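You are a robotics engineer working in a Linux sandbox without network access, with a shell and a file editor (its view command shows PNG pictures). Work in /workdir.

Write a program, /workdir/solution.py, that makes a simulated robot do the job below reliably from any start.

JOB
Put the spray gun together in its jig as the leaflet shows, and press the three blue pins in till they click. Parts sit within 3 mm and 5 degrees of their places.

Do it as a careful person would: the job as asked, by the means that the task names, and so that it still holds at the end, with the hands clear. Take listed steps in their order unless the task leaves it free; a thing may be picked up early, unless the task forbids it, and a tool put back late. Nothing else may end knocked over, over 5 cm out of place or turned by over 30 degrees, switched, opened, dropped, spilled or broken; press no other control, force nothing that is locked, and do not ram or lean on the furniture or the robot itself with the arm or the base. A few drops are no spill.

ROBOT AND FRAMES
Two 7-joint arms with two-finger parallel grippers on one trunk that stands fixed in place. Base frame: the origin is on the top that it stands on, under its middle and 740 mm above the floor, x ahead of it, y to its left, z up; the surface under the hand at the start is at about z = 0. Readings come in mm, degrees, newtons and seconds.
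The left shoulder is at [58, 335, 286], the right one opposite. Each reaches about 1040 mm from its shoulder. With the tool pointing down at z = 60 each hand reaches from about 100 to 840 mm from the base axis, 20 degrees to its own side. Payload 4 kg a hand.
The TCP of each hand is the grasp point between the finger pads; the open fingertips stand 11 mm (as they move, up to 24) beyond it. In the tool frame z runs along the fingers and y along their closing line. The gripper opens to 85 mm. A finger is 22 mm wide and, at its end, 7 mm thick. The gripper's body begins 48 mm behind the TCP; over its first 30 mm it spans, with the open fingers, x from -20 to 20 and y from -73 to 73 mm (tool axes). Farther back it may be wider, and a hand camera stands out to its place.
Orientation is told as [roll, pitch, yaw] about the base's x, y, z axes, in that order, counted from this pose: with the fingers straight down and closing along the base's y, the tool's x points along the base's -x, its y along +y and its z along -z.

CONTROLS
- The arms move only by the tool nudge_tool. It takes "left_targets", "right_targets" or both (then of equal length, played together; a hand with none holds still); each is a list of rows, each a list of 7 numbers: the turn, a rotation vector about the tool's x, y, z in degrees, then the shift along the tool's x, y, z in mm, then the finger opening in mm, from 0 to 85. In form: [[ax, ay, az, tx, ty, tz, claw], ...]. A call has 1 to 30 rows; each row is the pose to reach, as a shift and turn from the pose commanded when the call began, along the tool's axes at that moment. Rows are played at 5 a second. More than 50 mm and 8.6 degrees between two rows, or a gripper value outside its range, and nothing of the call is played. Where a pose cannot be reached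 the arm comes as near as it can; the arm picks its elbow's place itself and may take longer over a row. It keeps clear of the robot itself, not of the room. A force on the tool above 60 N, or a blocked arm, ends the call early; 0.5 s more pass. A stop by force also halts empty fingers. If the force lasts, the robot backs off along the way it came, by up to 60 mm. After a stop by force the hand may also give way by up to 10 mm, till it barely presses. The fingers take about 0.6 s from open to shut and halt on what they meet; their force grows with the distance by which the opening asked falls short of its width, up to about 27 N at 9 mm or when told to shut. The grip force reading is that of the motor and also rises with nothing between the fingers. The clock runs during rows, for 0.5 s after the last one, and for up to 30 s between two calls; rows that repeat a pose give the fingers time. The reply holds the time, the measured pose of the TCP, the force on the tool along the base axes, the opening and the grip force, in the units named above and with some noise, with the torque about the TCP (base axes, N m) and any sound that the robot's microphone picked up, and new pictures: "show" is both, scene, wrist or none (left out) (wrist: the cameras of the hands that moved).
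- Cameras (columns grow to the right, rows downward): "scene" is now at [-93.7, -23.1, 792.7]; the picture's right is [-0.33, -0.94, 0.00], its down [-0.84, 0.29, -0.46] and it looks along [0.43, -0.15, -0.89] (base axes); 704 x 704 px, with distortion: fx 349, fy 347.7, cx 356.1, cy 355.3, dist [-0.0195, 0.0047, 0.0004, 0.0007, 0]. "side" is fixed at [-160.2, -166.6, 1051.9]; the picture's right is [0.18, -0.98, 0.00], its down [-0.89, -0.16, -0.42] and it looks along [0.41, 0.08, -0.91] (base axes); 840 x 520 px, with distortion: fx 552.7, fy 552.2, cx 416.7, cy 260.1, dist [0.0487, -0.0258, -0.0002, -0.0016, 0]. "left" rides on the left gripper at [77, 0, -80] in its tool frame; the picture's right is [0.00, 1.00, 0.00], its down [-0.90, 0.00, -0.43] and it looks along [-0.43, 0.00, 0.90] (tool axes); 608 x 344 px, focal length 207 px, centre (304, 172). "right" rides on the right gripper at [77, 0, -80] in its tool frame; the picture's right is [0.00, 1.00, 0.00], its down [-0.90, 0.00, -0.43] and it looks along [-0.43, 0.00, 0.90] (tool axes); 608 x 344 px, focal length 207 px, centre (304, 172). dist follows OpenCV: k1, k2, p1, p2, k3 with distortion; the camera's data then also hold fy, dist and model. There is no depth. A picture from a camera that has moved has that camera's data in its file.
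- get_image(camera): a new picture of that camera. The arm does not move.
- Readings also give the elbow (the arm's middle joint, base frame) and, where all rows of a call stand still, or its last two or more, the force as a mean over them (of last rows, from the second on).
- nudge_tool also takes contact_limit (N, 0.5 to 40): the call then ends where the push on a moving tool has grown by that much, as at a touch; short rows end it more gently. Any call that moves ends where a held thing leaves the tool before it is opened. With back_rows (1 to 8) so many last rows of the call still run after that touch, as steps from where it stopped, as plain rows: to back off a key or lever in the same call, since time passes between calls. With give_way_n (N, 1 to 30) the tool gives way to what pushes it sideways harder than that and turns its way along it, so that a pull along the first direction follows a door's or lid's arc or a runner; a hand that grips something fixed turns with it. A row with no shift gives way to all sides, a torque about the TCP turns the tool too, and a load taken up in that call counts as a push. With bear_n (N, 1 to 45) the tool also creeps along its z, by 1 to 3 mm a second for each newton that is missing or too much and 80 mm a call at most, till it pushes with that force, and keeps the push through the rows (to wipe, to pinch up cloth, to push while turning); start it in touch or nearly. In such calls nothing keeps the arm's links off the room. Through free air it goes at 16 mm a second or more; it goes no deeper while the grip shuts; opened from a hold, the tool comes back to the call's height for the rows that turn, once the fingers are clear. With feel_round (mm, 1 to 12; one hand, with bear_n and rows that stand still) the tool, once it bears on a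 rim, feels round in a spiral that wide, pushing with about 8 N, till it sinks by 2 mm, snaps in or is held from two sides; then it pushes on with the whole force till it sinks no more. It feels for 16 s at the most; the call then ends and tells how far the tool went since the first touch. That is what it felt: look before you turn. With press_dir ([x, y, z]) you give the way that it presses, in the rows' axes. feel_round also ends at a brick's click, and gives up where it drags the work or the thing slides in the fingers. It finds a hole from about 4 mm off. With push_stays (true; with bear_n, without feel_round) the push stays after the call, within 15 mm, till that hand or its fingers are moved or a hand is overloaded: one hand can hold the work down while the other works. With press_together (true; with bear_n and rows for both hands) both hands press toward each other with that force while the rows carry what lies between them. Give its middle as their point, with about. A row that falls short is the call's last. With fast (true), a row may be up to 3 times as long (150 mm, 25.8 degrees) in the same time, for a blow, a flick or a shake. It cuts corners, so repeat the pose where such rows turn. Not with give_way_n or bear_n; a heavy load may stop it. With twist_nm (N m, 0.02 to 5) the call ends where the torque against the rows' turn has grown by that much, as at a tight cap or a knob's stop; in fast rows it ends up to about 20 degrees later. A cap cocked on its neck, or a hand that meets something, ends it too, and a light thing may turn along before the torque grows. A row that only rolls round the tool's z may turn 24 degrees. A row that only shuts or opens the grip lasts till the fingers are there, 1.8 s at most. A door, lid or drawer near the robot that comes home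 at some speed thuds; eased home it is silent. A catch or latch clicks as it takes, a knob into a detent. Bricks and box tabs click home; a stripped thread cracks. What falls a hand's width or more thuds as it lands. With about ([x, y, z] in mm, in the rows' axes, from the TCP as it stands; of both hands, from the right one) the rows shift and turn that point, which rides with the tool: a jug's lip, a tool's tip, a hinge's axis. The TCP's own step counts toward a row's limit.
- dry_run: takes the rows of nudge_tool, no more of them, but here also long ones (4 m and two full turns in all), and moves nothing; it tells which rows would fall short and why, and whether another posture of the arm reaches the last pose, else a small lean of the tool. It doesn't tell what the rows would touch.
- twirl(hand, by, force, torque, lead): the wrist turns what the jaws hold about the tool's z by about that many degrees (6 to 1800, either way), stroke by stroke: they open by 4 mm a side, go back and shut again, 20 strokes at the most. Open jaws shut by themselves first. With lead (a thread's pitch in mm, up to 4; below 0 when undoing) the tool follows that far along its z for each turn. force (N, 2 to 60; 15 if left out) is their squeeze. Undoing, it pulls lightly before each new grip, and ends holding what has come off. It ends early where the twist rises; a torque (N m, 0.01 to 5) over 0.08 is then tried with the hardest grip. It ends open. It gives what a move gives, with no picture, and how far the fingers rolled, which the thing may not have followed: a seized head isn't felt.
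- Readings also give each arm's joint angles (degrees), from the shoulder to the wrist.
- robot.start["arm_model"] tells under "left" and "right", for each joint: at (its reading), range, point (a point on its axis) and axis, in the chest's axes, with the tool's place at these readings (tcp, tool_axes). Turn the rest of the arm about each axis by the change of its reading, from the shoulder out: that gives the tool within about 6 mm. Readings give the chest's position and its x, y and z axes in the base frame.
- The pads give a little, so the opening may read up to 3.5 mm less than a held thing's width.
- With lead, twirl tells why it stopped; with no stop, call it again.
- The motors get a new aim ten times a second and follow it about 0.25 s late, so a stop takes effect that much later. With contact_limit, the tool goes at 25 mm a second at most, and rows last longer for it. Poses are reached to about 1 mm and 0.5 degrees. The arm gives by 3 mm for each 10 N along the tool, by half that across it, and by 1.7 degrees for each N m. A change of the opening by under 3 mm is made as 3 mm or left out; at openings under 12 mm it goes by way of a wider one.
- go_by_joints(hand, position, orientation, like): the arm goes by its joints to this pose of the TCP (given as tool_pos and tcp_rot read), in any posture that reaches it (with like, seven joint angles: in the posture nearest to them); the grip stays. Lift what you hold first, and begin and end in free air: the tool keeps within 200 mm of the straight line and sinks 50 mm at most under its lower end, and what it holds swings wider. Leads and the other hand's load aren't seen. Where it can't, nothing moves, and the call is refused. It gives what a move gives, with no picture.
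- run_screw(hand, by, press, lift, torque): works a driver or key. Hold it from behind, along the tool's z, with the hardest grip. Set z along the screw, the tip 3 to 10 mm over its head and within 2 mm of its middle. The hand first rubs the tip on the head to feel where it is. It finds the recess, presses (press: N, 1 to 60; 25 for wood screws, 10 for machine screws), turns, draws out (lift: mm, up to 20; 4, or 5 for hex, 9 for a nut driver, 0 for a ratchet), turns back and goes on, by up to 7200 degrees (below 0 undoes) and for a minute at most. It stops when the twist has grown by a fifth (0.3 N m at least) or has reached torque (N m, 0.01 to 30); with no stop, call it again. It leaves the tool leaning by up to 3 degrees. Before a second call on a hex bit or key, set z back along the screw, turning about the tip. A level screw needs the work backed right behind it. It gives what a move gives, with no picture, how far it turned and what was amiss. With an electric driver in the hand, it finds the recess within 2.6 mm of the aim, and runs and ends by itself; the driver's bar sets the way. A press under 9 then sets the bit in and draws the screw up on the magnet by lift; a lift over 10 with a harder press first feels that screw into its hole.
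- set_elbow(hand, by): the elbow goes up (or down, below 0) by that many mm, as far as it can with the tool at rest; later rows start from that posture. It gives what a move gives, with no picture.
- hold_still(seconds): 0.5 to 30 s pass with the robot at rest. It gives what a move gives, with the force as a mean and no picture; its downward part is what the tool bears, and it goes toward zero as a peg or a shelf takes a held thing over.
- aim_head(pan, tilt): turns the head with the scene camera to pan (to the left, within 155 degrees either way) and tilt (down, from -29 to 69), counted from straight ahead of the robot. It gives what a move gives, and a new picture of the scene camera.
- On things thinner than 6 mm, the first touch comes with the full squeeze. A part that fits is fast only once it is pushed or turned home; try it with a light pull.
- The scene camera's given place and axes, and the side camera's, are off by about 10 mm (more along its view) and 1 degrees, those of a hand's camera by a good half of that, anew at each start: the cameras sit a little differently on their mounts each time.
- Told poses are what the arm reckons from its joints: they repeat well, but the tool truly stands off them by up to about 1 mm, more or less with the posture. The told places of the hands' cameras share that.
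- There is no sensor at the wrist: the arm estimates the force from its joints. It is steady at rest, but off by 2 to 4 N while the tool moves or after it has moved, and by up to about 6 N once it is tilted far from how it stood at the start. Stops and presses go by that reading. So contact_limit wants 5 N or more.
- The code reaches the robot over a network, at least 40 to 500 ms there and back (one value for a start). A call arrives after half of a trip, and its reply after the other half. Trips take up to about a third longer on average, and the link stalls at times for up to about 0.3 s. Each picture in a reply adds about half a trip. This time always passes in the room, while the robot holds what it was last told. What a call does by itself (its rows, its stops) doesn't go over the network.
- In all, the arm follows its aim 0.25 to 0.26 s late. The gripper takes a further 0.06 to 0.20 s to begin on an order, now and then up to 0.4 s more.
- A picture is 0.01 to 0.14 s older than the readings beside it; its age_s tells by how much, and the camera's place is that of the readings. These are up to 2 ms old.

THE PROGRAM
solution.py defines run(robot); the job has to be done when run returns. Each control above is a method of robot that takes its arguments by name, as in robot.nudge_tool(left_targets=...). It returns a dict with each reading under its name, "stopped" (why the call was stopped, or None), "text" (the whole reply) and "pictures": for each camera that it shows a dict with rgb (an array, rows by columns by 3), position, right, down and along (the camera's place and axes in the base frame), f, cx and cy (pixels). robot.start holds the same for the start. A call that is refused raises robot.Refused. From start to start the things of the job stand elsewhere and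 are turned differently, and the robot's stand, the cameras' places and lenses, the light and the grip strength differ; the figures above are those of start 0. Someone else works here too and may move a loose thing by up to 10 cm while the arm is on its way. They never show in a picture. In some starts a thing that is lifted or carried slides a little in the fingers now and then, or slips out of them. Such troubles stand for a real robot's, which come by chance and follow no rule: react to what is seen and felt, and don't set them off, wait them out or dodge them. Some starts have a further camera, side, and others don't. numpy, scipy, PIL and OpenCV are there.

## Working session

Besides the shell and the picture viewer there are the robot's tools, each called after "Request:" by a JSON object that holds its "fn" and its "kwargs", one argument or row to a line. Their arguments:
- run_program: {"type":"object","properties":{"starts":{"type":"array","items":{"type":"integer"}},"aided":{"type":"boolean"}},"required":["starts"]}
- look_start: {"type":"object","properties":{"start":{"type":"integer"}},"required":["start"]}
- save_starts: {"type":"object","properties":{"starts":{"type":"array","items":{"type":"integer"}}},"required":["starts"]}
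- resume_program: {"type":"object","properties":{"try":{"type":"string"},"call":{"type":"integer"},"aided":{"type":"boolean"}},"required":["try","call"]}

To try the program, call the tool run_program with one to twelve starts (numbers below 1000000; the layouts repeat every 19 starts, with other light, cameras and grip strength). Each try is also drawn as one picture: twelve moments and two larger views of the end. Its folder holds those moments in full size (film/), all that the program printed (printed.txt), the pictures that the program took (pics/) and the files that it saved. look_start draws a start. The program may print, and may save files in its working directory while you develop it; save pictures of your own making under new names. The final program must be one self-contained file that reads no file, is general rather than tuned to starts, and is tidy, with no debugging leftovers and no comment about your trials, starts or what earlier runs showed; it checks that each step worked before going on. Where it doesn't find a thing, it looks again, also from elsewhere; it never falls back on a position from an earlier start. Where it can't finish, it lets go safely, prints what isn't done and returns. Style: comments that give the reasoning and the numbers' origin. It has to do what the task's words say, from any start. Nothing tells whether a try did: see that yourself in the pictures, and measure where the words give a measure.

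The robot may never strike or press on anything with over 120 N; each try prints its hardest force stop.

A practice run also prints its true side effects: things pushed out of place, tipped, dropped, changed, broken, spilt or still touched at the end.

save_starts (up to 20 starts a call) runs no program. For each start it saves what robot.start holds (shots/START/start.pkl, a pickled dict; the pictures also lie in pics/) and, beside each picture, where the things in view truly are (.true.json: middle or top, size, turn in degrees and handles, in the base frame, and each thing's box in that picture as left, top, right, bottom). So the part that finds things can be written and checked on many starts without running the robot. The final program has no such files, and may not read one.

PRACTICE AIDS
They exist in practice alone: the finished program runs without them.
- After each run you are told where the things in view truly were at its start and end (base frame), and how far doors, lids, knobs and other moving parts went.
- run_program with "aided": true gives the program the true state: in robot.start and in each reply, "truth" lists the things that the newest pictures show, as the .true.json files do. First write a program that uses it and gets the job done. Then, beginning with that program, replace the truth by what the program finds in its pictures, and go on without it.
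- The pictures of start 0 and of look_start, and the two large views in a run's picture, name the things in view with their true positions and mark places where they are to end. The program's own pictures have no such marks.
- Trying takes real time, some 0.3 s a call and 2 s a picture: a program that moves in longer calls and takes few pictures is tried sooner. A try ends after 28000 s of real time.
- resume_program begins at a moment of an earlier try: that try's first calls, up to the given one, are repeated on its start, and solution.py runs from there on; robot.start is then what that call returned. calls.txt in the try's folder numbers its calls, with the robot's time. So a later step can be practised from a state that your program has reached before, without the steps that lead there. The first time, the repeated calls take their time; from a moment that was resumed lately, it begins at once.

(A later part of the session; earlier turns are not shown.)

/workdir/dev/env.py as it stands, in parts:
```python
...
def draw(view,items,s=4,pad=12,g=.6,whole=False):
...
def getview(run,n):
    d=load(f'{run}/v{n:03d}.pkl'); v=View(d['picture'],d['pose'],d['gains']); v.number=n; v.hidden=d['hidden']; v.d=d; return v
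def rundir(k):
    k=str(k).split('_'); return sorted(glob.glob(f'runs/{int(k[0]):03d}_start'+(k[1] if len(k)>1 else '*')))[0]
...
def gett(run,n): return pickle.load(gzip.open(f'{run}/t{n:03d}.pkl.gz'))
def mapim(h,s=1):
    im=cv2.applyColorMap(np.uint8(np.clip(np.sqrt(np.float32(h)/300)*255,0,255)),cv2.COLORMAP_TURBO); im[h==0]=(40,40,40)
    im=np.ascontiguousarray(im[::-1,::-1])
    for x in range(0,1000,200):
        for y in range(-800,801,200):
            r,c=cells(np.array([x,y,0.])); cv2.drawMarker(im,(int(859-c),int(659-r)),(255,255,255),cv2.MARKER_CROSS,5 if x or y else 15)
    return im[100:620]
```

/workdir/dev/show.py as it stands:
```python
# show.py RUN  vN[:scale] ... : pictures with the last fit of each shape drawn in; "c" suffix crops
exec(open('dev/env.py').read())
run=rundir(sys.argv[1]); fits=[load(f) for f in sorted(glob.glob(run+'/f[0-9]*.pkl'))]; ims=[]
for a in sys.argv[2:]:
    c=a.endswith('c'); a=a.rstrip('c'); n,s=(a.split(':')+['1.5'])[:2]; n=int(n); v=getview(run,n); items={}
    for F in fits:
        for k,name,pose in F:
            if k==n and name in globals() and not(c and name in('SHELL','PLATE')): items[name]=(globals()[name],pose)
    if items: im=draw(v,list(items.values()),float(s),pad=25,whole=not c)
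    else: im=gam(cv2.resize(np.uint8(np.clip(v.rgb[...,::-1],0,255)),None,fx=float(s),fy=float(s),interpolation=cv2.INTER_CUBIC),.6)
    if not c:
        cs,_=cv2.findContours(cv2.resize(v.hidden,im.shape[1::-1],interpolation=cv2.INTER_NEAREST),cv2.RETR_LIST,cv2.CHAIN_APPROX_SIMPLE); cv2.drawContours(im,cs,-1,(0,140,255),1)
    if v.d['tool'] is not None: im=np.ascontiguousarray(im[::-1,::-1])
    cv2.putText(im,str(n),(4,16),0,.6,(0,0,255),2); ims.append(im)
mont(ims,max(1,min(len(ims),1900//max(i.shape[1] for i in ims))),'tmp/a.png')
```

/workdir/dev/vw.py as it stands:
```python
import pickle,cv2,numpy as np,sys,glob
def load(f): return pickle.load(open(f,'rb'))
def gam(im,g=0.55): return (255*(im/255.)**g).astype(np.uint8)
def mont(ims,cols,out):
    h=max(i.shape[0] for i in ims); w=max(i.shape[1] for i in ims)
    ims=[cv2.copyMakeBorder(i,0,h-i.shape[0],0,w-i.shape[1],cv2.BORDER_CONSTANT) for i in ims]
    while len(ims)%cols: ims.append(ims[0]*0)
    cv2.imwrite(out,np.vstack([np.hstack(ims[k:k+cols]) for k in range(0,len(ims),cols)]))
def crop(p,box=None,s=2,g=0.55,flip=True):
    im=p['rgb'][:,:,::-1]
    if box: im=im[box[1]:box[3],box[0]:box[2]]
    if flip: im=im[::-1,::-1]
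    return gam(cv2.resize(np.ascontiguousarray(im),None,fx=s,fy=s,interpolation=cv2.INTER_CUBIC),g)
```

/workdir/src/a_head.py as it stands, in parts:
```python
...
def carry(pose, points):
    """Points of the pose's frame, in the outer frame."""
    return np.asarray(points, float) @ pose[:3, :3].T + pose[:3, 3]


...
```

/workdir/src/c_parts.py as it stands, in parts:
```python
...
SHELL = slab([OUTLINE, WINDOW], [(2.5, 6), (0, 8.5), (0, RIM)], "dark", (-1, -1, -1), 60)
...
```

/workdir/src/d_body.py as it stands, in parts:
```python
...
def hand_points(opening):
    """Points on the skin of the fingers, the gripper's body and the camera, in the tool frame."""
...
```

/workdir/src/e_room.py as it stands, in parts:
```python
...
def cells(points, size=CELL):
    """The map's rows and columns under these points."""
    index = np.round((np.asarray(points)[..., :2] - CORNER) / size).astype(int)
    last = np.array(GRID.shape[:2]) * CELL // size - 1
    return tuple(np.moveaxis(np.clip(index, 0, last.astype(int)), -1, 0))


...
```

View /workdir/runs/009_start2/film.png

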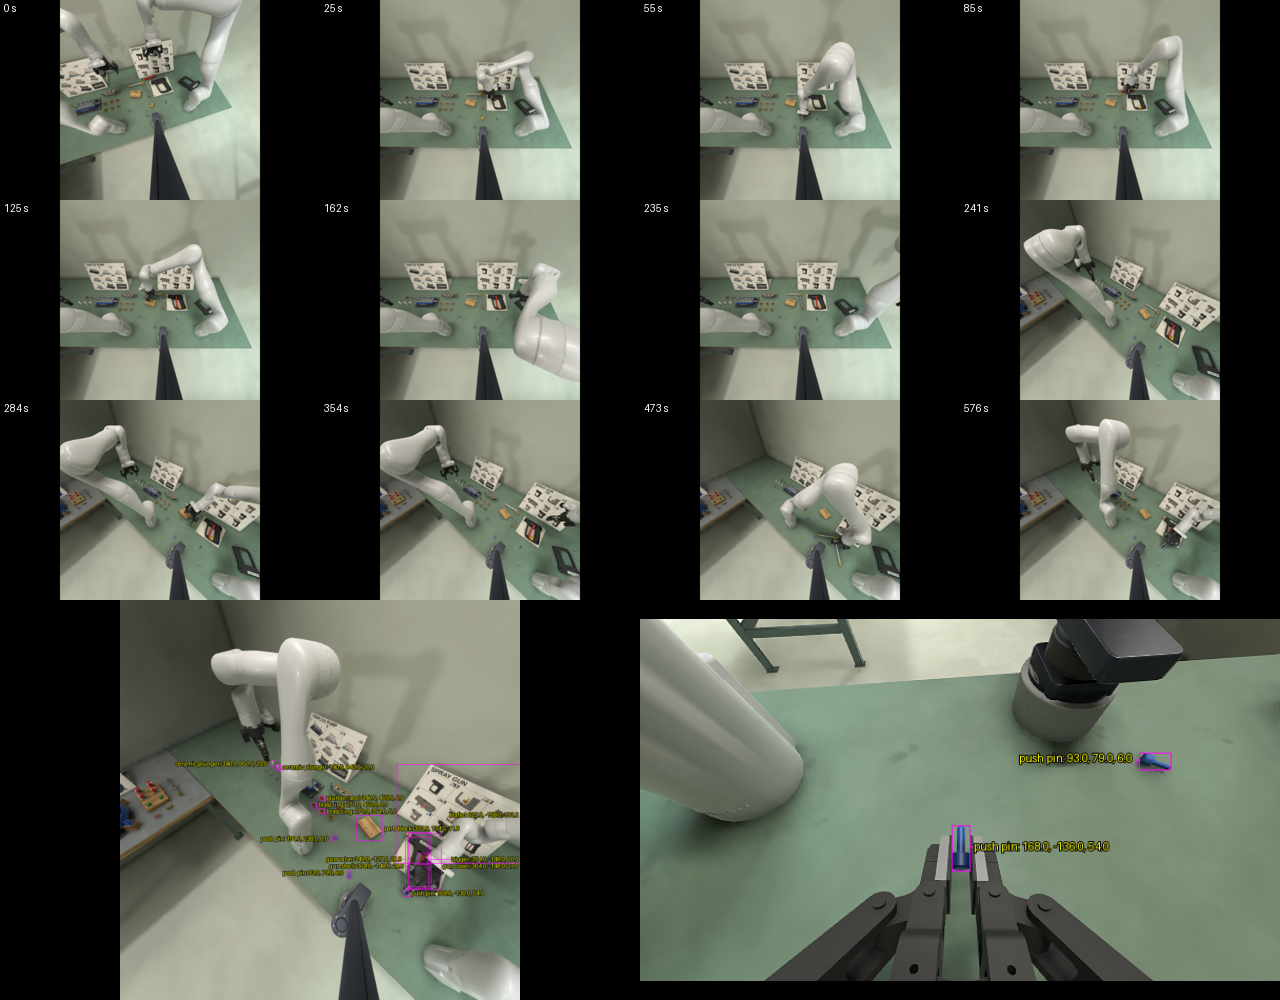

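```bash
cd /workdir; grep -v TRUTH runs/009_start2/printed.txt | cut -c1-170 | sed -n '12,300p' | grep -v "^left_\|^right_" | awk 'NR>38'
```

```text
  #39 105s r nudge (365.7,-145.8,84.5|175.5,[-0.7 14.6]) gap 85.2/0 F[0.9, -2.2, -1.5] 
  fit v40 ['SHELL'] [ 0.03  0.18 -0.03  0.31] [365] [0.81]
  fit v40 ['TRIGGER'] [ 0.19 -0.17  0.01 -0.36] [169] [0.92]
trigger sits (0.50,0.19,0.01|[ 0.   0.  -0.4]) 0.9171597633136095
===== spring 128
  options (357.03,135.70,25.50|[  -0.   -0. -112.]) 120 ['rD1:2.9', 'rD0:3.1', 'lD1:8.1', 'lD0:8.1'] 0.1s
  #41 114s r go_by (315.1,111.5,120.8|210.0,[-0.2 40.1]) gap 85.2/0 like-dev 3 q[74, 32, -3, 124, 101, 30, -140] 
  #42 116s r go_by (315.4,111.6,70.6|209.9,[ 0.2 39.8]) gap 85.2/0 like-dev 3 q[63, 41, -19, 124, 111, 42, -149] 
  coil v43 (371.30,126.53,25.50|[ 0.   0.  74.2]) 0.61
  options (371.30,126.53,25.50|[ 0.   0.  74.2]) 0 ['rD0:1.7', 'rD1:1.7', 'lD0:6.8', 'lD1:6.8'] 0.2s
  #44 126s r go_by (371.4,126.6,92.2|254.3,[0.1 0.1]) gap 85.2/0 like-dev 1 q[36, 51, -39, 80, 34, 61, -6] 
  coil v45 (371.17,126.38,25.50|[ 0.   0.  70.3]) 0.58
  #46 131s r nudge (371.5,126.5,46.6|250.1,[0.1 0. ]) gap 19.2/0 F[-0.3, -0.5, -2.1] 
  #47 132s r nudge (371.6,126.6,46.8|250.1,[0.1 0. ]) gap 10.8/45 F[-0.1, -0.6, -1.8] 
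  #48 134s r nudge (370.7,126.2,74.3|250.1,[0.1 0. ]) gap 10.8/45 F[-0.2, -2.0, -1.4] 
  #49 137s r go_by (398.0,-16.1,74.6|161.0,[ 0.1 -0.1]) gap 10.3/45 like-dev 1 q[53, 38, 15, 102, -14, 42, -49] 
  #50 141s r go_by (420.1,-128.6,74.6|89.2,[-0.1 -0. ]) gap 10.3/44 like-dev 1 q[42, 34, 18, 112, -17, 37, -104] 
  fit v51 ['SHELL'] [-0.51 -0.51  0.02  0.97] [438] [0.73]
  #52 145s r nudge (419.7,-129.3,42.7|89.2,[-0.1 -0. ]) gap 10.3/45 F[-0.1, -0.3, -0.6] 
  #53 146s r nudge (419.8,-129.3,42.7|89.2,[-0.1 -0. ]) gap 17.2/0 F[-0.1, -0.3, -0.5] 
  #54 149s r nudge (419.2,-129.0,88.1|89.2,[ 0.2 -0.1]) gap 85.2/0 F[-0.9, -1.6, 0.3] 
  fit v55 ['SHELL'] [ 0.47 -0.14  0.01  0.75] [449] [0.78]
  coil v55 (419.50,-128.66,20.75|[  0.    0.  -89.7]) 0.72
spring sits (-0.22,0.31,0.00|[0. 0. 1.]) 0.72159094
===== valve 171
  options (462.75,35.61,9.50|[  0.   0. -88.]) 120 ['rD0:0.7', 'lD0:6.6', 'rF1:14.6', 'rF6:14.6', 'rF2:16.2', 'rF8:16.2'] 0.1s
  #56 153s r go_by (347.9,109.9,155.6|150.1,[ 0.1 25. ]) gap 85.2/0 like-dev 1 q[80, 41, 16, 83, 16, 62, -106] 
  options (452.18,327.01,9.50|[ -0.  -0. -96.]) 120 ['lD0:6.4', 'lF1:19.2', 'lF6:19.2', 'rF2:19.5', 'rF8:19.5', 'rF4:20.5'] 0.2s
  #58 162s r go_by (260.4,-264.8,247.7|175.0,[ 0.1 12.5]) gap 85.2/0 like-dev 6 q[126, 37, 145, 135, -26, 66, 26] 
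  #59 168s r go_by (172.7,-640.0,340.6|199.9,[-0.2  0.2]) gap 85.2/0 like-dev 6 q[7, 14, 95, 99, -14, 83, 110] 
  #60 172s l go_by (300.1,176.4,226.9|168.8,[-0.2 15.1]) gap 85.2/0 like-dev 9 q[-64, 14, -113, 130, 30, 48, -57] 
  #61 180s l go_by (380.6,-118.8,155.9|60.0,[ 0.3 25. ]) gap 85.2/0 like-dev 1 q[22, 42, -31, 87, -5, 49, 78] 
  #63 187s l go_by (344.4,-139.8,113.2|145.7,[ 0.2 25.1]) gap 85.2/0 like-dev 2 q[78, 34, 18, 107, 7, 18, -37] 
  #64 189s l go_by (329.4,-148.0,95.4|179.8,[-0.2 25.1]) gap 85.2/0 like-dev 1 q[99, 47, 42, 95, -10, 37, -62] 
  #66 195s l go_by (363.9,-158.9,91.4|-89.9,[-0. 10.]) gap 85.2/0 like-dev 1 q[66, 54, 12, 62, -4, 73, -147] 
  #68 210s l go_by (398.2,-148.0,115.6|0.1,[ 0.2 25. ]) gap 85.2/0 like-dev 2 q[41, 62, -13, 45, -7, 90, 132] 
  fit v62 ['SHELL', 'PLATE', 'SHELL'] [-3.34  7.41  1.14  0.6   0.08 -0.07  0.62  1.29  0.7  -0.2   0.26 -0.04  0.36  0.08  0.06 -0.03  0.06  0.02 -0.07 -0.25  0.42  0.  
  #70 216s l go_by (409.5,396.4,156.0|-0.1,[ 0.1 24.8]) gap 85.2/0 like-dev 1 q[-40, 48, -56, 93, 32, 86, 155] 
  fit v71 ['BRASS', 'PIPES'] [ 2.96  2.17  0.   -2.02] [92, 157] [0.   0.36]
  fit v71 ['BRASS', 'PIPES'] [ 2.66 -3.56  0.02  2.22] [89, 164] [0.17 0.24]
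  fit v71 ['BRASS', 'PIPES'] [2.23 0.63 0.01 2.25] [89, 163] [0.17 0.25]
  #72 219s l go_by (396.8,409.4,215.5|17.8,[ 0.2 23.4]) gap 85.2/0 like-dev 1 q[-50, 42, -62, 91, 25, 90, 146] 
  #73 229s l go_by (235.5,576.6,341.4|250.6,[-0.1  6.4]) gap 85.2/0 like-dev 8 q[-142, 19, -110, 104, 23, 78, -43] 
  #74 233s l go_by (173.3,640.5,340.2|-20.3,[ 0.3 -0.1]) gap 85.2/0 like-dev 8 q[-136, 18, -85, 96, 18, 82, -111] 
  options (448.55,-209.17,0.00|[ -0.  -0. -90.]) 120 ['lD0:3.0', 'rD0:3.4', 'lF1:15.8', 'lF6:15.8', 'rF1:17.2', 'rF6:17.3'] 0.2s
  #81 246s l go_by (289.6,218.1,232.0|184.6,[-0.2 13.9]) gap 85.2/0 like-dev 8 q[-78, 16, -124, 131, 30, 53, -69] 
  #82 255s l go_by (381.8,-119.1,145.8|60.3,[ 0.1 25. ]) gap 85.2/0 like-dev 2 q[23, 43, -31, 88, -5, 47, 78] 
  options (490.51,-16.67,0.00|[0. 0. 0.]) 120 ['lD0:2.4', 'rD0:3.8', 'lF1:15.2', 'lF6:15.2', 'lF3:16.6', 'lF7:16.6'] 0.2s
  #84 257s l go_by (447.2,-70.6,145.6|60.2,[ 0.1 25. ]) gap 85.2/0 like-dev 1 q[16, 45, -30, 82, -6, 54, 86] 
  fit v85 ['BRASS', 'PIPES'] [ 2.26  1.94  0.   -3.88] [96, 170] [0.  0.4]
  options (300.51,-16.67,0.00|[0. 0. 0.]) 120 ['lD0:1.7', 'rD0:3.4', 'lF6:14.4', 'lF1:14.5', 'lF3:16.2', 'lF7:16.2'] 0.2s
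  #86 260s l go_by (256.8,-70.4,146.6|60.0,[-0.2 25.1]) gap 85.2/0 like-dev 2 q[31, 28, -23, 113, -24, 34, 88] 
  options (490.51,-216.67,0.00|[0. 0. 0.]) 120 ['rD0:3.6', 'rF1:17.5', 'rF6:17.5', 'lF3:17.9', 'lF7:17.9', 'lF5:19.2'] 0.2s
  #88 269s l go_by (188.2,506.5,303.7|68.3,[0.1 4.8]) gap 85.2/0 like-dev 6 q[-133, 36, -118, 113, 27, 88, 119] 
  #89 271s l go_by (172.7,640.6,340.4|69.8,[-0.1 -0.1]) gap 85.2/0 like-dev 4 q[-134, 28, -96, 96, 28, 88, 146] 
  #90 274s r go_by (412.9,-328.6,145.6|239.9,[-0.1 25.1]) gap 85.2/0 like-dev 4 q[24, 27, 60, 129, -60, 59, 137] 
  options (300.51,-216.67,0.00|[0. 0. 0.]) 120 ['rD0:4.8', 'lD0:6.1', 'rF5:18.5', 'rF9:18.6', 'rF3:18.6', 'lF6:18.7'] 0.2s
  #92 280s r go_by (269.4,-316.8,145.6|-30.0,[-0.  25.2]) gap 85.2/0 like-dev 1 q[-30, 23, -26, 124, -1, 59, 154] 
  options (300.51,183.33,0.00|[0. 0. 0.]) 120 ['rD0:0.8', 'lD0:5.0', 'rF1:14.7', 'rF6:14.7', 'rF2:16.4', 'rF8:16.4'] 0.2s
  #94 284s r go_by (269.4,83.5,145.4|-30.3,[-0.2 24.8]) gap 85.2/0 like-dev 1 q[37, 36, -16, 96, -19, 55, 111] 
  options (490.51,183.33,0.00|[0. 0. 0.]) 120 ['rD0:1.8', 'lD0:4.7', 'rF1:15.7', 'rF6:15.7', 'rF2:17.1', 'rF8:17.1'] 0.2s
  #96 287s r go_by (447.2,70.7,145.7|-59.8,[ 0.2 25.2]) gap 85.2/0 like-dev 1 q[23, 42, -16, 83, -18, 55, 96] 
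  options (680.51,183.33,0.00|[0. 0. 0.]) 120 ['rD0:inf', 'lD0:inf', 'rF1:inf', 'rF2:inf', 'rF3:inf', 'rF4:inf'] 0.2s
  #98 294s r go_by (527.2,96.6,146.0|216.7,[-0.1 25.1]) gap 85.2/0 like-dev 1 q[44, 37, 0, 91, 6, 27, -12] 
  #99 296s r go_by (543.1,101.5,146.4|200.1,[ 0.1 25.1]) gap 85.2/0 like-dev 0 q[56, 40, 14, 85, 3, 32, -28] 
  #100 298s r go_by (558.9,106.9,145.4|183.5,[ 0.  25.2]) gap 85.2/0 like-dev 1 q[64, 46, 27, 77, -3, 41, -42] 
  #101 301s r go_by (590.9,117.2,146.0|150.1,[-0.  24.8]) gap 85.2/0 like-dev 1 q[55, 58, 13, 47, 14, 71, -83] 
  options (680.51,-16.67,0.00|[0. 0. 0.]) 120 ['rD0:inf', 'lD0:inf', 'rF1:inf', 'rF2:inf', 'rF3:inf', 'rF4:inf'] 0.1s
  #103 303s r go_by (578.1,93.3,200.8|133.3,[-0.1 20. ]) gap 85.2/0 like-dev 2 q[52, 58, 14, 36, 9, 87, -92] 
  #104 307s r go_by (502.9,-52.0,229.6|33.2,[  0.1 -10.1]) gap 85.2/0 like-dev 3 q[74, 42, 75, 90, -48, 72, -140] 
  #105 309s r go_by (478.3,-99.9,189.1|0.1,[  0.1 -20.2]) gap 85.2/0 like-dev 3 q[88, 55, 97, 111, -64, 65, -154] 
  fit v106 ['BRASS', 'PIPES'] [-4.34  0.22 -0.01  1.22] [108, 142] [0.18 0.62]
  options (680.51,-216.67,0.00|[0. 0. 0.]) 120 ['rD0:inf', 'lD0:inf', 'rF1:inf', 'rF2:inf', 'rF3:inf', 'rF4:inf'] 0.2s
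  #107 312s r go_by (477.3,-300.2,188.7|-0.3,[  0.2 -20. ]) gap 85.2/0 like-dev 2 q[54, 18, 61, 124, -34, 31, -151] 
  options (110.51,-216.67,0.00|[0. 0. 0.]) 120 ['lF3:20.8', 'lF5:21.6', 'rD0:inf', 'lD0:inf', 'rF1:inf', 'rF2:inf'] 0.1s
  #109 318s r go_by (172.6,-640.1,340.5|19.8,[-0.  -0.1]) gap 85.2/0 like-dev 6 q[6, 17, 98, 99, -17, 84, -66] 
  #110 325s l go_by (432.9,54.0,182.4|63.1,[-0.2 37.8]) gap 85.2/0 like-dev 3 q[11, 34, -3, 98, -39, 64, 126] 
  #111 330s l go_by (101.6,-211.7,109.3|60.1,[ 0.3 55.2]) gap 85.2/0 like-dev 1 q[81, 46, 27, 124, -112, 66, 156] 
  options (110.51,-16.67,0.00|[0. 0. 0.]) 120 ['lD0:2.5', 'rD0:6.9', 'lF6:14.3', 'lF1:15.3', 'lF8:16.4', 'lF2:17.2'] 0.2s
  #113 335s l go_by (79.6,-82.8,146.4|30.2,[ 0.1 25.1]) gap 85.2/0 like-dev 5 q[95, 27, 36, 117, -54, 54, 125] 
  options (110.51,183.33,0.00|[0. 0. 0.]) 120 ['rD0:3.6', 'rF1:17.5', 'rF6:17.5', 'lF2:18.1', 'lF8:18.3', 'lF4:18.4'] 0.2s
  #115 343s l go_by (405.9,419.5,271.2|55.9,[0.2 9. ]) gap 85.2/0 like-dev 2 q[-57, 22, -52, 96, 10, 76, 127] 
  #116 347s l go_by (173.1,640.6,339.7|69.9,[-0.1  0.3]) gap 85.2/0 like-dev 5 q[-134, 28, -96, 96, 28, 88, 147] 
  #117 354s r go_by (419.5,-193.1,227.6|216.6,[-0.2 14.6]) gap 85.2/0 like-dev 5 q[76, 12, 71, 119, -26, 47, 46] 
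  #118 360s r go_by (84.1,99.7,146.2|0.0,[ 0.  25.1]) gap 85.2/0 like-dev 3 q[90, 35, 30, 101, -42, 68, 141] 
  options (680.51,-416.67,0.00|[0. 0. 0.]) 120 ['rD0:inf', 'lD0:inf', 'rF1:inf', 'rF2:inf', 'rF3:inf', 'rF4:inf'] 0.2s
  #120 367s r go_by (487.8,-344.1,196.3|173.6,[ 0.1 25. ]) gap 85.2/0 like-dev 4 q[52, 16, 63, 126, -37, 25, 32] 
  #121 371s r go_by (603.2,-470.9,196.1|119.9,[-0.1 24.8]) gap 85.2/0 like-dev 2 q[33, 42, 61, 94, -26, 46, -29] 
  #122 372s r go_by (603.0,-470.9,145.8|120.0,[-0.1 24.8]) gap 85.2/0 like-dev 1 q[25, 41, 46, 97, -15, 36, -40] 
  options (490.51,-416.67,0.00|[0. 0. 0.]) 120 ['rD0:0.5', 'rF1:14.4', 'rF6:14.4', 'rF3:16.3', 'rF7:16.3', 'rF2:16.5'] 0.2s
  #124 376s r go_by (429.5,-466.4,146.5|90.0,[-0.1 24.9]) gap 85.2/0 like-dev 2 q[39, 33, 57, 118, -5, 37, -74] 
  options (300.51,-416.67,0.00|[0. 0. 0.]) 120 ['rD0:2.7', 'rF1:16.6', 'rF6:16.6', 'rF8:17.5', 'rF2:17.5', 'rF10:19.3'] 0.2s
  #126 379s r go_by (269.1,-482.5,146.0|30.1,[-0.2 25.1]) gap 85.2/0 like-dev 2 q[30, 31, 62, 125, -6, 52, -114] 
  options (110.51,-416.67,0.00|[0. 0. 0.]) 120 ['rF10:18.9', 'rF4:19.1', 'rD0:inf', 'lD0:inf', 'rF1:inf', 'rF2:inf'] 0.1s
  #128 384s r go_by (66.9,-528.9,146.3|-60.1,[ 0.1 25.1]) gap 85.2/0 like-dev 3 q[-30, 30, 65, 127, -14, 62, -134] 
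  options (110.51,383.33,0.00|[0. 0. 0.]) 120 ['rD0:inf', 'lD0:inf', 'rF1:inf', 'rF2:inf', 'rF3:inf', 'rF4:inf'] 0.1s
  #130 387s r go_by (104.7,-536.7,144.5|-60.2,[ 0. 27.]) gap 85.2/0 like-dev 3 q[-19, 66, 100, 123, -38, 89, -99] 
  #131 399s r go_by (145.6,-536.8,142.2|-60.5,[-0.1 28.9]) gap 85.2/0 like-dev 3 q[-111, 70, -94, 116, 44, 98, 114] 
  #132 408s r go_by (188.7,165.1,111.9|-60.0,[-0.2 53.4]) gap 85.2/0 like-dev 3 q[66, 45, 26, 121, -98, 67, 156] 
  #133 409s r go_by (100.7,211.4,109.5|-60.1,[-0.  54.8]) gap 85.2/0 like-dev 1 q[82, 46, 27, 124, -112, 65, 156] 
  options (300.51,383.33,0.00|[0. 0. 0.]) 120 ['rD0:6.7', 'rF2:17.6', 'rF8:17.6', 'rF4:19.0', 'rF10:19.0', 'rF1:20.5'] 0.2s
  #135 416s r go_by (240.3,265.9,145.5|-89.9,[-0.  24.7]) gap 85.2/0 like-dev 4 q[93, 42, 41, 92, -57, 44, 64] 
  fit v136 ['BRASS', 'PIPES'] [ 1.63 -1.64  0.   -1.45] [108, 159] [0.06 0.29]
  fit v136 ['BRASS', 'PIPES'] [-3.54 -0.44 -0.01  0.55] [102, 160] [0.08 0.28]
  options (490.51,383.33,0.00|[0. 0. 0.]) 120 ['lD0:4.6', 'lF1:17.4', 'lF6:17.4', 'lF2:19.3', 'lF8:19.3', 'lF3:19.6'] 0.2s
  #137 425s r go_by (201.8,-251.9,256.3|75.6,[-0.  10.5]) gap 85.2/0 like-dev 6 q[121, 42, 133, 128, -19, 83, -82] 
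  #138 431s r go_by (172.8,-640.4,339.6|-70.0,[-0.   0.1]) gap 85.2/0 like-dev 5 q[2, 26, 105, 99, -25, 88, -145] 
  #139 435s l go_by (401.4,367.5,167.3|87.5,[-0.1 22.4]) gap 85.2/0 like-dev 2 q[-55, 29, -43, 112, -3, 53, 109] 
  #140 437s l go_by (430.0,333.9,146.0|89.9,[ 0.4 25. ]) gap 85.2/0 like-dev 1 q[-47, 32, -38, 111, -6, 48, 107] 
  fit v141 ['BRASS', 'PIPES'] [-0.34  3.23 -0.01 -0.81] [87, 158] [0.17 0.22]
  fit v141 ['BRASS', 'PIPES'] [-2.31 -2.64 -0.    3.19] [87, 167] [0.1  0.22]
  fit v141 ['BRASS', 'PIPES'] [-2.05 -2.93 -0.01  3.22] [89, 168] [0.11 0.26]
  options (680.51,383.33,0.00|[0. 0. 0.]) 120 ['rD0:inf', 'lD0:inf', 'rF1:inf', 'rF2:inf', 'rF3:inf', 'rF4:inf'] 0.2s
  #142 441s l go_by (590.7,316.9,145.9|150.0,[-0.1 25.1]) gap 85.2/0 like-dev 3 q[-9, 29, -3, 108, -31, 26, 63] 
  fit v143 ['BRASS', 'PIPES'] [-2.02  4.83 -0.09 -1.95] [86, 94] [0.6 0.6]
  options (460.22,34.86,9.41|[  0.    0.  -89.9]) 0 ['lF1:43.2', 'lF6:43.2', 'lF2:44.1', 'lF8:44.1', 'lF4:44.5', 'lF10:44.5'] 0.2s
  #144 449s l go_by (415.4,29.6,71.3|189.8,[0.2 0.1]) gap 85.2/0 like-dev 0 q[40, 38, 0, 101, 0, 41, -50] 
  fit v145 ['BRASS', 'PIPES'] [ 0.03 -0.24  0.06  0.03] [165, 246] [0.75 0.57]
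  #146 454s l nudge (415.8,29.6,26.3|189.8,[-0.1 -0.1]) gap 25.9/0 F[1.1, -0.5, 1.9] 
  #147 455s l nudge (415.8,29.5,26.6|189.8,[ 0.1 -0.1]) gap 11.5/45 F[0.7, -0.6, 1.9] 
  #148 458s l nudge (415.6,29.5,74.6|189.8,[ 0.1 -0.1]) gap 11.5/45 F[1.4, -0.5, -3.5] 
  #149 462s l go_by (166.9,-97.4,74.8|219.5,[ 0.1 -0.2]) gap 11.5/45 like-dev 2 q[76, 35, 1, 106, -1, 38, -114] 
  fit v150 ['BRASS', 'PIPES'] [-0.84 -0.43 -0.87 -2.12 -3.95  0.13] [149, 251] [0.44 0.71]
  fit v150 ['SHELL'] [-0.17 -0.48  0.33  0.92] [206] [0.91]
  #151 466s l nudge (166.0,-100.2,27.8|220.4,[-2.3  3.7]) gap 11.2/45 F[0.2, 0.6, 2.6] 
  #152 468s l nudge (165.9,-99.9,27.9|220.4,[-2.2  3.7]) gap 18.4/0 F[-0.1, -0.7, 0.1] 
  #153 471s l nudge (165.8,-100.5,71.3|220.4,[-2.1  3.8]) gap 85.2/0 F[-0.6, -1.7, -0.4] 
  fit v154 ['BRASS', 'PIPES'] [ 0.72  0.08 -0.04 -3.2 ] [160, 239] [0.66 0.63]
  options (201.57,-70.09,9.46|[  0.    0.  -59.2]) 0 ['lD0:1.6', 'rD0:7.4', 'lF1:14.3', 'lF6:14.3', 'lF3:16.2', 'lF7:16.2'] 0.2s
  #155 472s l go_by (166.2,-97.7,75.2|220.7,[-0.2  0.1]) gap 85.2/0 like-dev 2 q[77, 35, 2, 106, -2, 39, -115] 
  fit v156 ['BRASS', 'PIPES'] [-0.3  -0.17 -0.05 -0.22] [159, 239] [0.7  0.62]
  #157 477s l nudge (165.7,-97.8,29.9|220.3,[-0.2  0.1]) gap 19.9/0 F[0.7, -1.0, 1.8] 
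  #158 479s l nudge (165.7,-97.8,30.1|220.4,[-0.1  0.1]) gap 11.5/44 F[0.8, -1.1, 2.9] 
  #159 481s l nudge (165.3,-97.6,78.1|220.3,[-0.1  0.1]) gap 11.5/45 F[0.6, -0.9, -4.1] 
  #160 484s l go_by (388.0,-191.6,77.7|190.4,[0.  0.2]) gap 11.5/45 like-dev 0 q[58, 54, 0, 65, 0, 62, -68] 
  fit v161 ['BRASS', 'PIPES'] [-0.02 -0.78 -1.9   0.72 -3.81 -0.01] [138, 246] [0.57 0.8 ]
  fit v161 ['SHELL'] [ 0.23  0.76 -0.16  0.1 ] [307] [0.82]
  #162 489s l nudge (387.3,-192.6,43.5|189.8,[0.8 3.8]) gap 11.5/45 F[0.6, -1.5, 2.3] 
  #163 490s l nudge (387.2,-192.8,41.6|189.9,[0.9 3.7]) gap 17.6/0 F[0.3, -2.3, -0.1] 
  #164 493s l nudge (385.7,-191.9,87.5|189.9,[0.9 3.8]) gap 85.2/0 F[1.1, -0.5, 0.0] 
  fit v165 ['SHELL'] [-1.33 -0.45 -0.22  0.76] [333] [0.74]
  fit v165 ['BRASS', 'PIPES'] [ 0.47 -1.19 -0.06 -0.04] [157, 239] [0.77 0.53]
valve sits (1.24,0.43,-0.06|[ 0.  0. -0.]) 0.6262626262626263
===== cover 495
  options (315.86,-454.94,0.00|[  0.   0. 112.]) 120 ['rD1:9.4', 'rF10:20.4', 'rF4:20.5', 'rF12:22.7', 'rF6:22.7', 'rF13:24.5'] 0.1s
  #166 510s l go_by (268.1,265.8,225.9|173.7,[0.2 1.9]) gap 85.2/0 like-dev 7 q[110, 29, 127, 132, -26, 68, 37] 
  #167 515s l go_by (173.2,640.3,339.6|160.3,[-0.1 -0. ]) gap 85.2/0 like-dev 7 q[8, 14, 96, 99, -14, 82, 110] 
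  #168 517s r go_by (315.2,-487.4,145.4|269.8,[-0. 25.]) gap 85.2/0 like-dev 3 q[1, 52, 84, 116, -50, 94, -164] 
  fit v169 ['COVER', 'LABEL'] [-3.37  1.7   0.32 -0.25] [329, 60] [0.82 1.  ]
  options (314.95,-458.35,0.32|[  0.    0.  111.8]) 0 ['rD1:6.1', 'rF10:17.0', 'rF4:17.0', 'rF20:17.2', 'rF14:17.2', 'rF12:18.1'] 0.2s
  #170 522s r go_by (294.8,-407.1,70.3|33.5,[ 0.1 11.9]) gap 85.2/0 like-dev 2 q[10, 26, 24, 134, -4, 30, -131] 
  fit v171 ['COVER', 'LABEL'] [-0.75 -0.98  0.8   0.16] [442, 103] [0.9  0.29]
  #172 527s r nudge (290.8,-409.9,26.3|33.8,[ 0.1 11.9]) gap 56.4/0 F[-0.5, -0.4, 0.6] 
  #173 528s r nudge (291.3,-410.1,26.6|33.7,[-0.1 12. ]) gap 44.9/44 F[1.2, -4.4, -0.8] 
  #174 530s r nudge (290.9,-410.0,73.1|33.8,[ 0.1 11.9]) gap 44.4/44 F[-0.2, -0.6, -1.8] 
  #175 534s r go_by (351.1,-248.0,73.6|156.5,[ 0.  12.2]) gap 44.4/44 like-dev 2 q[27, 22, 2, 140, 41, 13, -88] 
  #176 535s r go_by (359.5,-224.9,73.3|174.4,[ 0.1 12. ]) gap 44.4/45 like-dev 3 q[9, 24, -21, 138, 62, 17, -92] 
  #177 537s r go_by (367.9,-201.6,73.1|191.5,[-0.2 11.9]) gap 44.4/45 like-dev 4 q[-5, 29, -39, 136, 70, 22, -83] 
  fit v178 ['COVER', 'LABEL'] [-0.49 -0.48 -0.23  0.04  0.09  0.19] [455, 144] [0.87 0.3 ]
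  fit v178 ['SHELL'] [-0.74  0.02 -0.67  0.06] [69] [0.96]
  #179 541s r nudge (367.8,-201.7,46.7|191.5,[-0.  11.9]) gap 44.4/45 F[-0.2, -1.6, 3.4] 
  #180 543s r nudge (367.7,-201.8,44.8|191.5,[ 0.1 12. ]) gap 50.9/0 F[1.5, -0.7, -0.7] 
  #181 545s r nudge (364.3,-202.7,89.7|191.5,[ 0.1 12.1]) gap 84.8/0 F[-0.9, 0.2, -2.5] 
  fit v182 ['GUN'] [ 0.29 -0.15  0.16  1.28] [385] [0.91]
  fit v182 ['COVER', 'LABEL'] [-0.14 -0.02  0.17 -0.02] [445, 103] [0.75 0.54]
cover sits (0.03,-0.14,0.17|[ 0.  0. -0.]) 0.7135036496350365
===== pin 1 559
  options (180.92,-136.60,5.75|[  0.   0. 176.]) 120 ['rD1:5.4', 'lD1:9.6', 'lF2:17.5', 'lF3:17.5', 'rF11:18.2', 'rF6:18.3'] 0.2s
  #183 562s r go_by (149.9,-105.5,63.8|119.9,[-0.1 24.7]) gap 84.8/0 like-dev 2 q[46, 50, -59, 125, 53, 68, 157] 
  fit v184 ['PIN'] [-0.42  0.33 -0.    3.19] [34] [1.]
  options (180.00,-137.93,5.75|[  0.    0.  171.2]) 0 ['rD1:5.4', 'lD1:9.8', 'lF2:17.5', 'lF3:17.5', 'rF6:18.5', 'rF11:18.5'] 0.3s
  #185 567s r go_by (202.0,-141.2,62.6|-8.6,[ 0.3 52.2]) gap 84.8/0 like-dev 3 q[2, 55, -28, 113, -7, 60, 149] 
  fit v186 ['PIN'] [-0.58  0.09 -0.    0.82] [32] [0.84]
  #187 572s r nudge (187.7,-139.0,24.4|-7.8,[ 0.3 52. ]) gap 25.9/0 F[-0.5, -1.7, 0.1] 
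  #188 573s r nudge (187.7,-139.0,24.4|-7.8,[ 0.3 52. ]) gap 12.0/45 F[-0.6, -1.7, 0.1] 
  #189 575s r nudge (187.8,-138.8,72.2|-8.0,[-0.1 52.2]) gap 12.0/45 F[-2.1, -1.2, 0.5] 
   REFUSED go_by_joints {'hand': 'right', 'position': [423.56937314008746, -93.26231589652359, 83.15444597731152], 'orientation': [6.3611093629270335e-15, -37.99917507629
MISHAP go_by_joints was refused: it found no way there; nothing moved
right joints allow a turn about the tool's z of: [360.0, -120.0]
chest position: [0.0, 0.2, 285.6]
chest axes: [[1.0, 0.0, 0.0], [0.0, 1.0, 0.0], [0.0, 0.0, 1.0]]
head pan, tilt: [40.1, 55.0]
```

```bash
cd /workdir; grep TRUTH runs/009_start0/printed.txt | tail -6;  python3 dev/show.py 9_0 68:1.5 87:1.5 94:1.5 98:1.5
```

```text
   TRUTH safety catch [298.0, -226.0, 19.0] -90.0 {'tilt': 2, 'foot_top_z': [9.0, 30.0]}
   TRUTH trigger [354.0, -201.0, 20.0] -88.0 {'tilt': 0, 'foot_top_z': [10.0, 29.0]}
   TRUTH gun valve [349.0, -174.0, 22.0] -90.0 {'tilt': 3, 'foot_top_z': [5.0, 39.0]}
   TRUTH gun cover [264.0, -448.0, 7.0] 7.0 {'tilt': 0, 'foot_top_z': [0.0, 14.0]}
   TRUTH trigger spring [420.0, -180.0, 20.0] 90.0 {'tilt': 1, 'foot_top_z': [14.0, 25.0]}
   TRUTH gun shell [364.0, -199.0, 20.0] -90.0 {'tilt': 0, 'foot_top_z': [6.0, 34.0]}
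```

View /workdir/tmp/a.png

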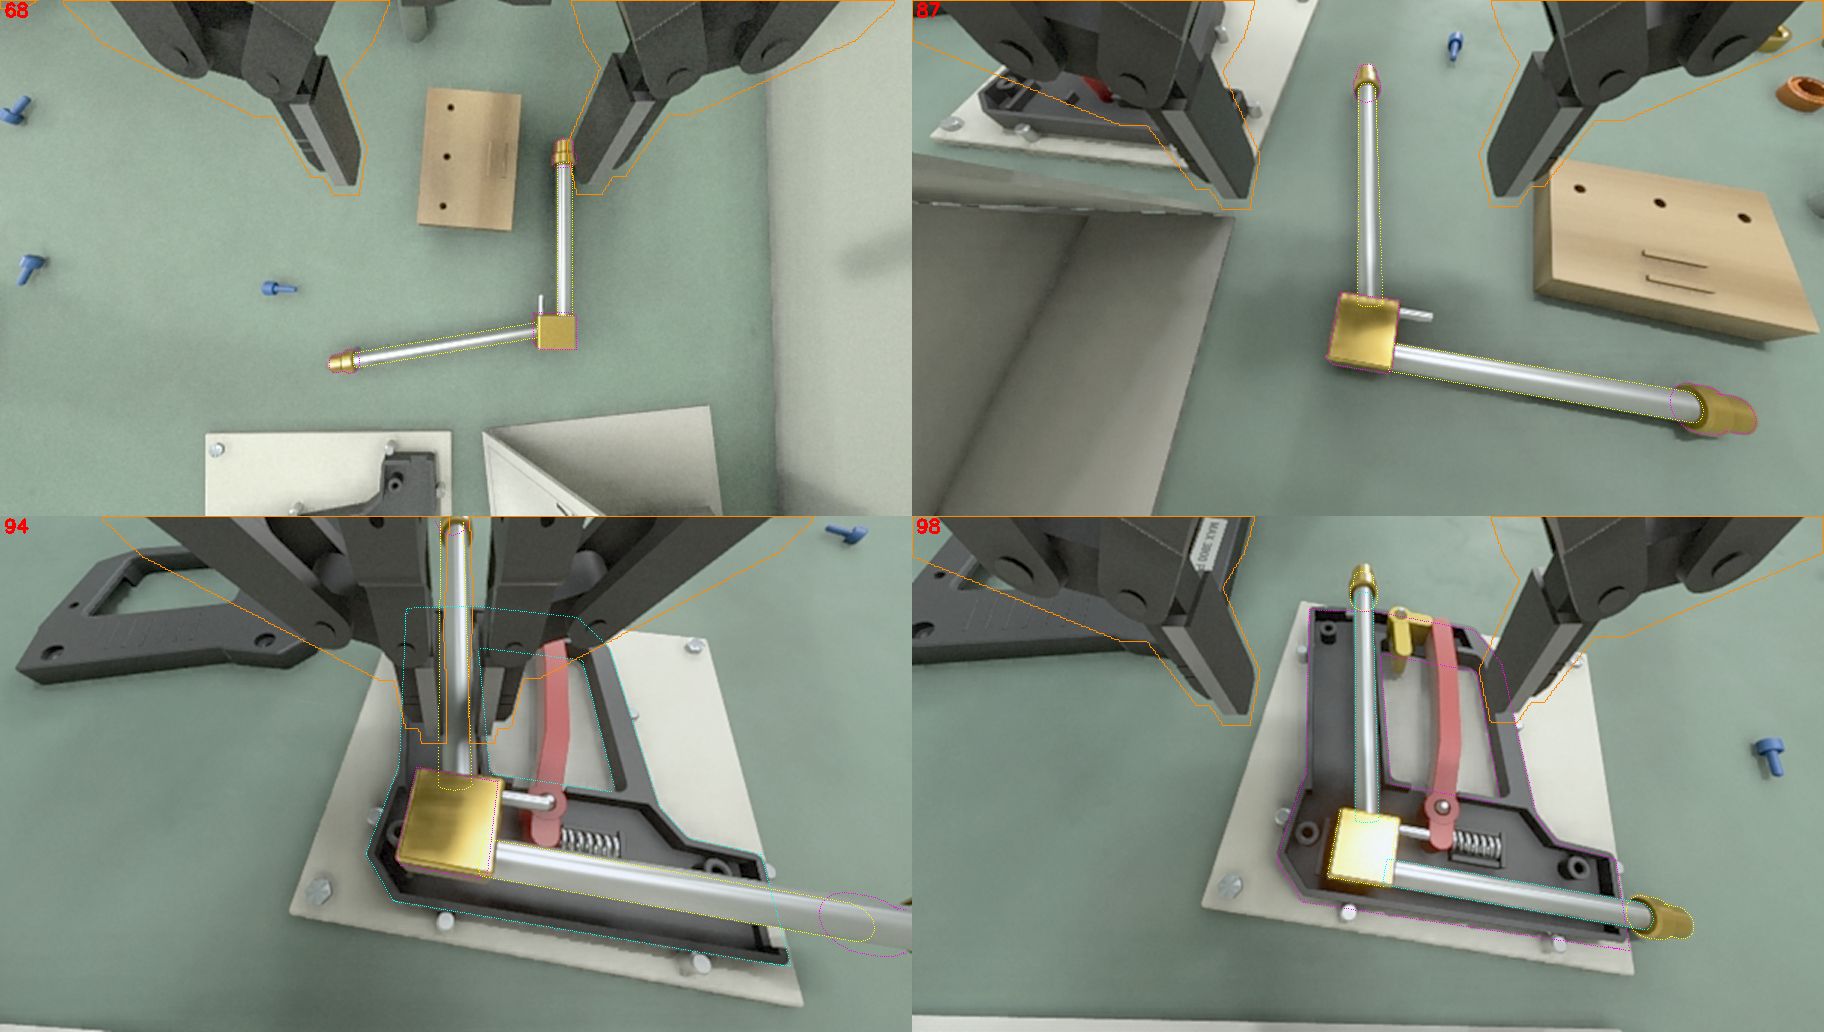

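```bash
cd /workdir; ls runs/009_start0/t0*; head -3 runs/009_start2/printed.txt; grep -h "^mount" runs/00[789]*/printed.txt; python3 - <<'E'
exec(open('dev/env.py').read())
R=rundir('9_0'); ims=[]
for n in (52,84):
    d=gett(R,n); h=np.float32(d['heights']); im=mapim(h)
    pts=carry(d['goal'],hand_points(85))
    r,c=cells(pts)
    for a,b in zip(r,c): im[659-a-100,859-b]=(255,255,255)
    ims.append(cv2.resize(im[100:400,250:650],None,fx=2,fy=2,interpolation=cv2.INTER_NEAREST))
v=getview(R,98); fits=[load(f) for f in sorted(glob.glob(R+'/f[0-9]*.pkl'))]
P=[p for F in fits for k,n,p in F if k==98 and n=='SHELL'][-1]
ims.append(np.ascontiguousarray(draw(v,[(SHELL,P)],2.8)[::-1,::-1])); ims.append(np.ascontiguousarray(draw(v,[(SHELL,v.d['jig'])],2.8)[::-1,::-1]))
mont(ims,2,'tmp/a.png')
print([t for t in json.load(open(glob.glob('shots/0/pics/*scene.true.json')[0])) if 'valve' in str(t)])
E
```

```text
runs/009_start0/t002.pkl.gz
runs/009_start0/t003.pkl.gz
runs/009_start0/t005.pkl.gz
runs/009_start0/t007.pkl.gz
runs/009_start0/t009.pkl.gz
runs/009_start0/t011.pkl.gz
runs/009_start0/t012.pkl.gz
runs/009_start0/t015.pkl.gz
runs/009_start0/t018.pkl.gz
runs/009_start0/t020.pkl.gz
runs/009_start0/t022.pkl.gz
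runs/009_start0/t024.pkl.gz
runs/009_start0/t029.pkl.gz
runs/009_start0/t036.pkl.gz
runs/009_start0/t038.pkl.gz
runs/009_start0/t043.pkl.gz
runs/009_start0/t052.pkl.gz
runs/009_start0/t054.pkl.gz
runs/009_start0/t059.pkl.gz
runs/009_start0/t066.pkl.gz
runs/009_start0/t068.pkl.gz
runs/009_start0/t071.pkl.gz
runs/009_start0/t079.pkl.gz
runs/009_start0/t082.pkl.gz
runs/009_start0/t084.pkl.gz
runs/009_start0/t090.pkl.gz
runs/009_start0/t098.pkl.gz
  fit v2 ['SHELL'] [ 4.27 -4.64  5.6  -0.01] [123] [0.94]
jig (357.43,-165.68,-0.01|[ -0.   -0.  -90.4])
  #3 17s l go_by (172.4,640.3,339.7|-20.2,[-0.1 -0. ]) gap 85.2/0 like-dev 9 q[-136, 18, -84, 96, 18, 83, -111] 
mount (1.23,1.61,3.84|[-0.3 -0.1  0.5]) jig (365.08,-197.59,0.00|[ -0.   -0.  -90.2])
mount (1.44,1.64,3.96|[-0.3 -0.2  0.5]) jig (364.97,-197.48,0.00|[ -0.   -0.  -90.3])
mount (-2.31,0.70,-4.27|[-0.1  0.2  0.4]) jig (364.96,-197.79,0.00|[  0.    0.  -89.8])
mount (1.38,1.59,3.84|[-0.3 -0.2  0.5]) jig (364.94,-197.56,0.00|[ -0.   -0.  -90.3])
mount (-1.50,-4.26,-6.77|[ 0.1  0.2 -0.2]) jig (364.59,-147.58,0.00|[ -0.   -0.  -90.9])
[]
```

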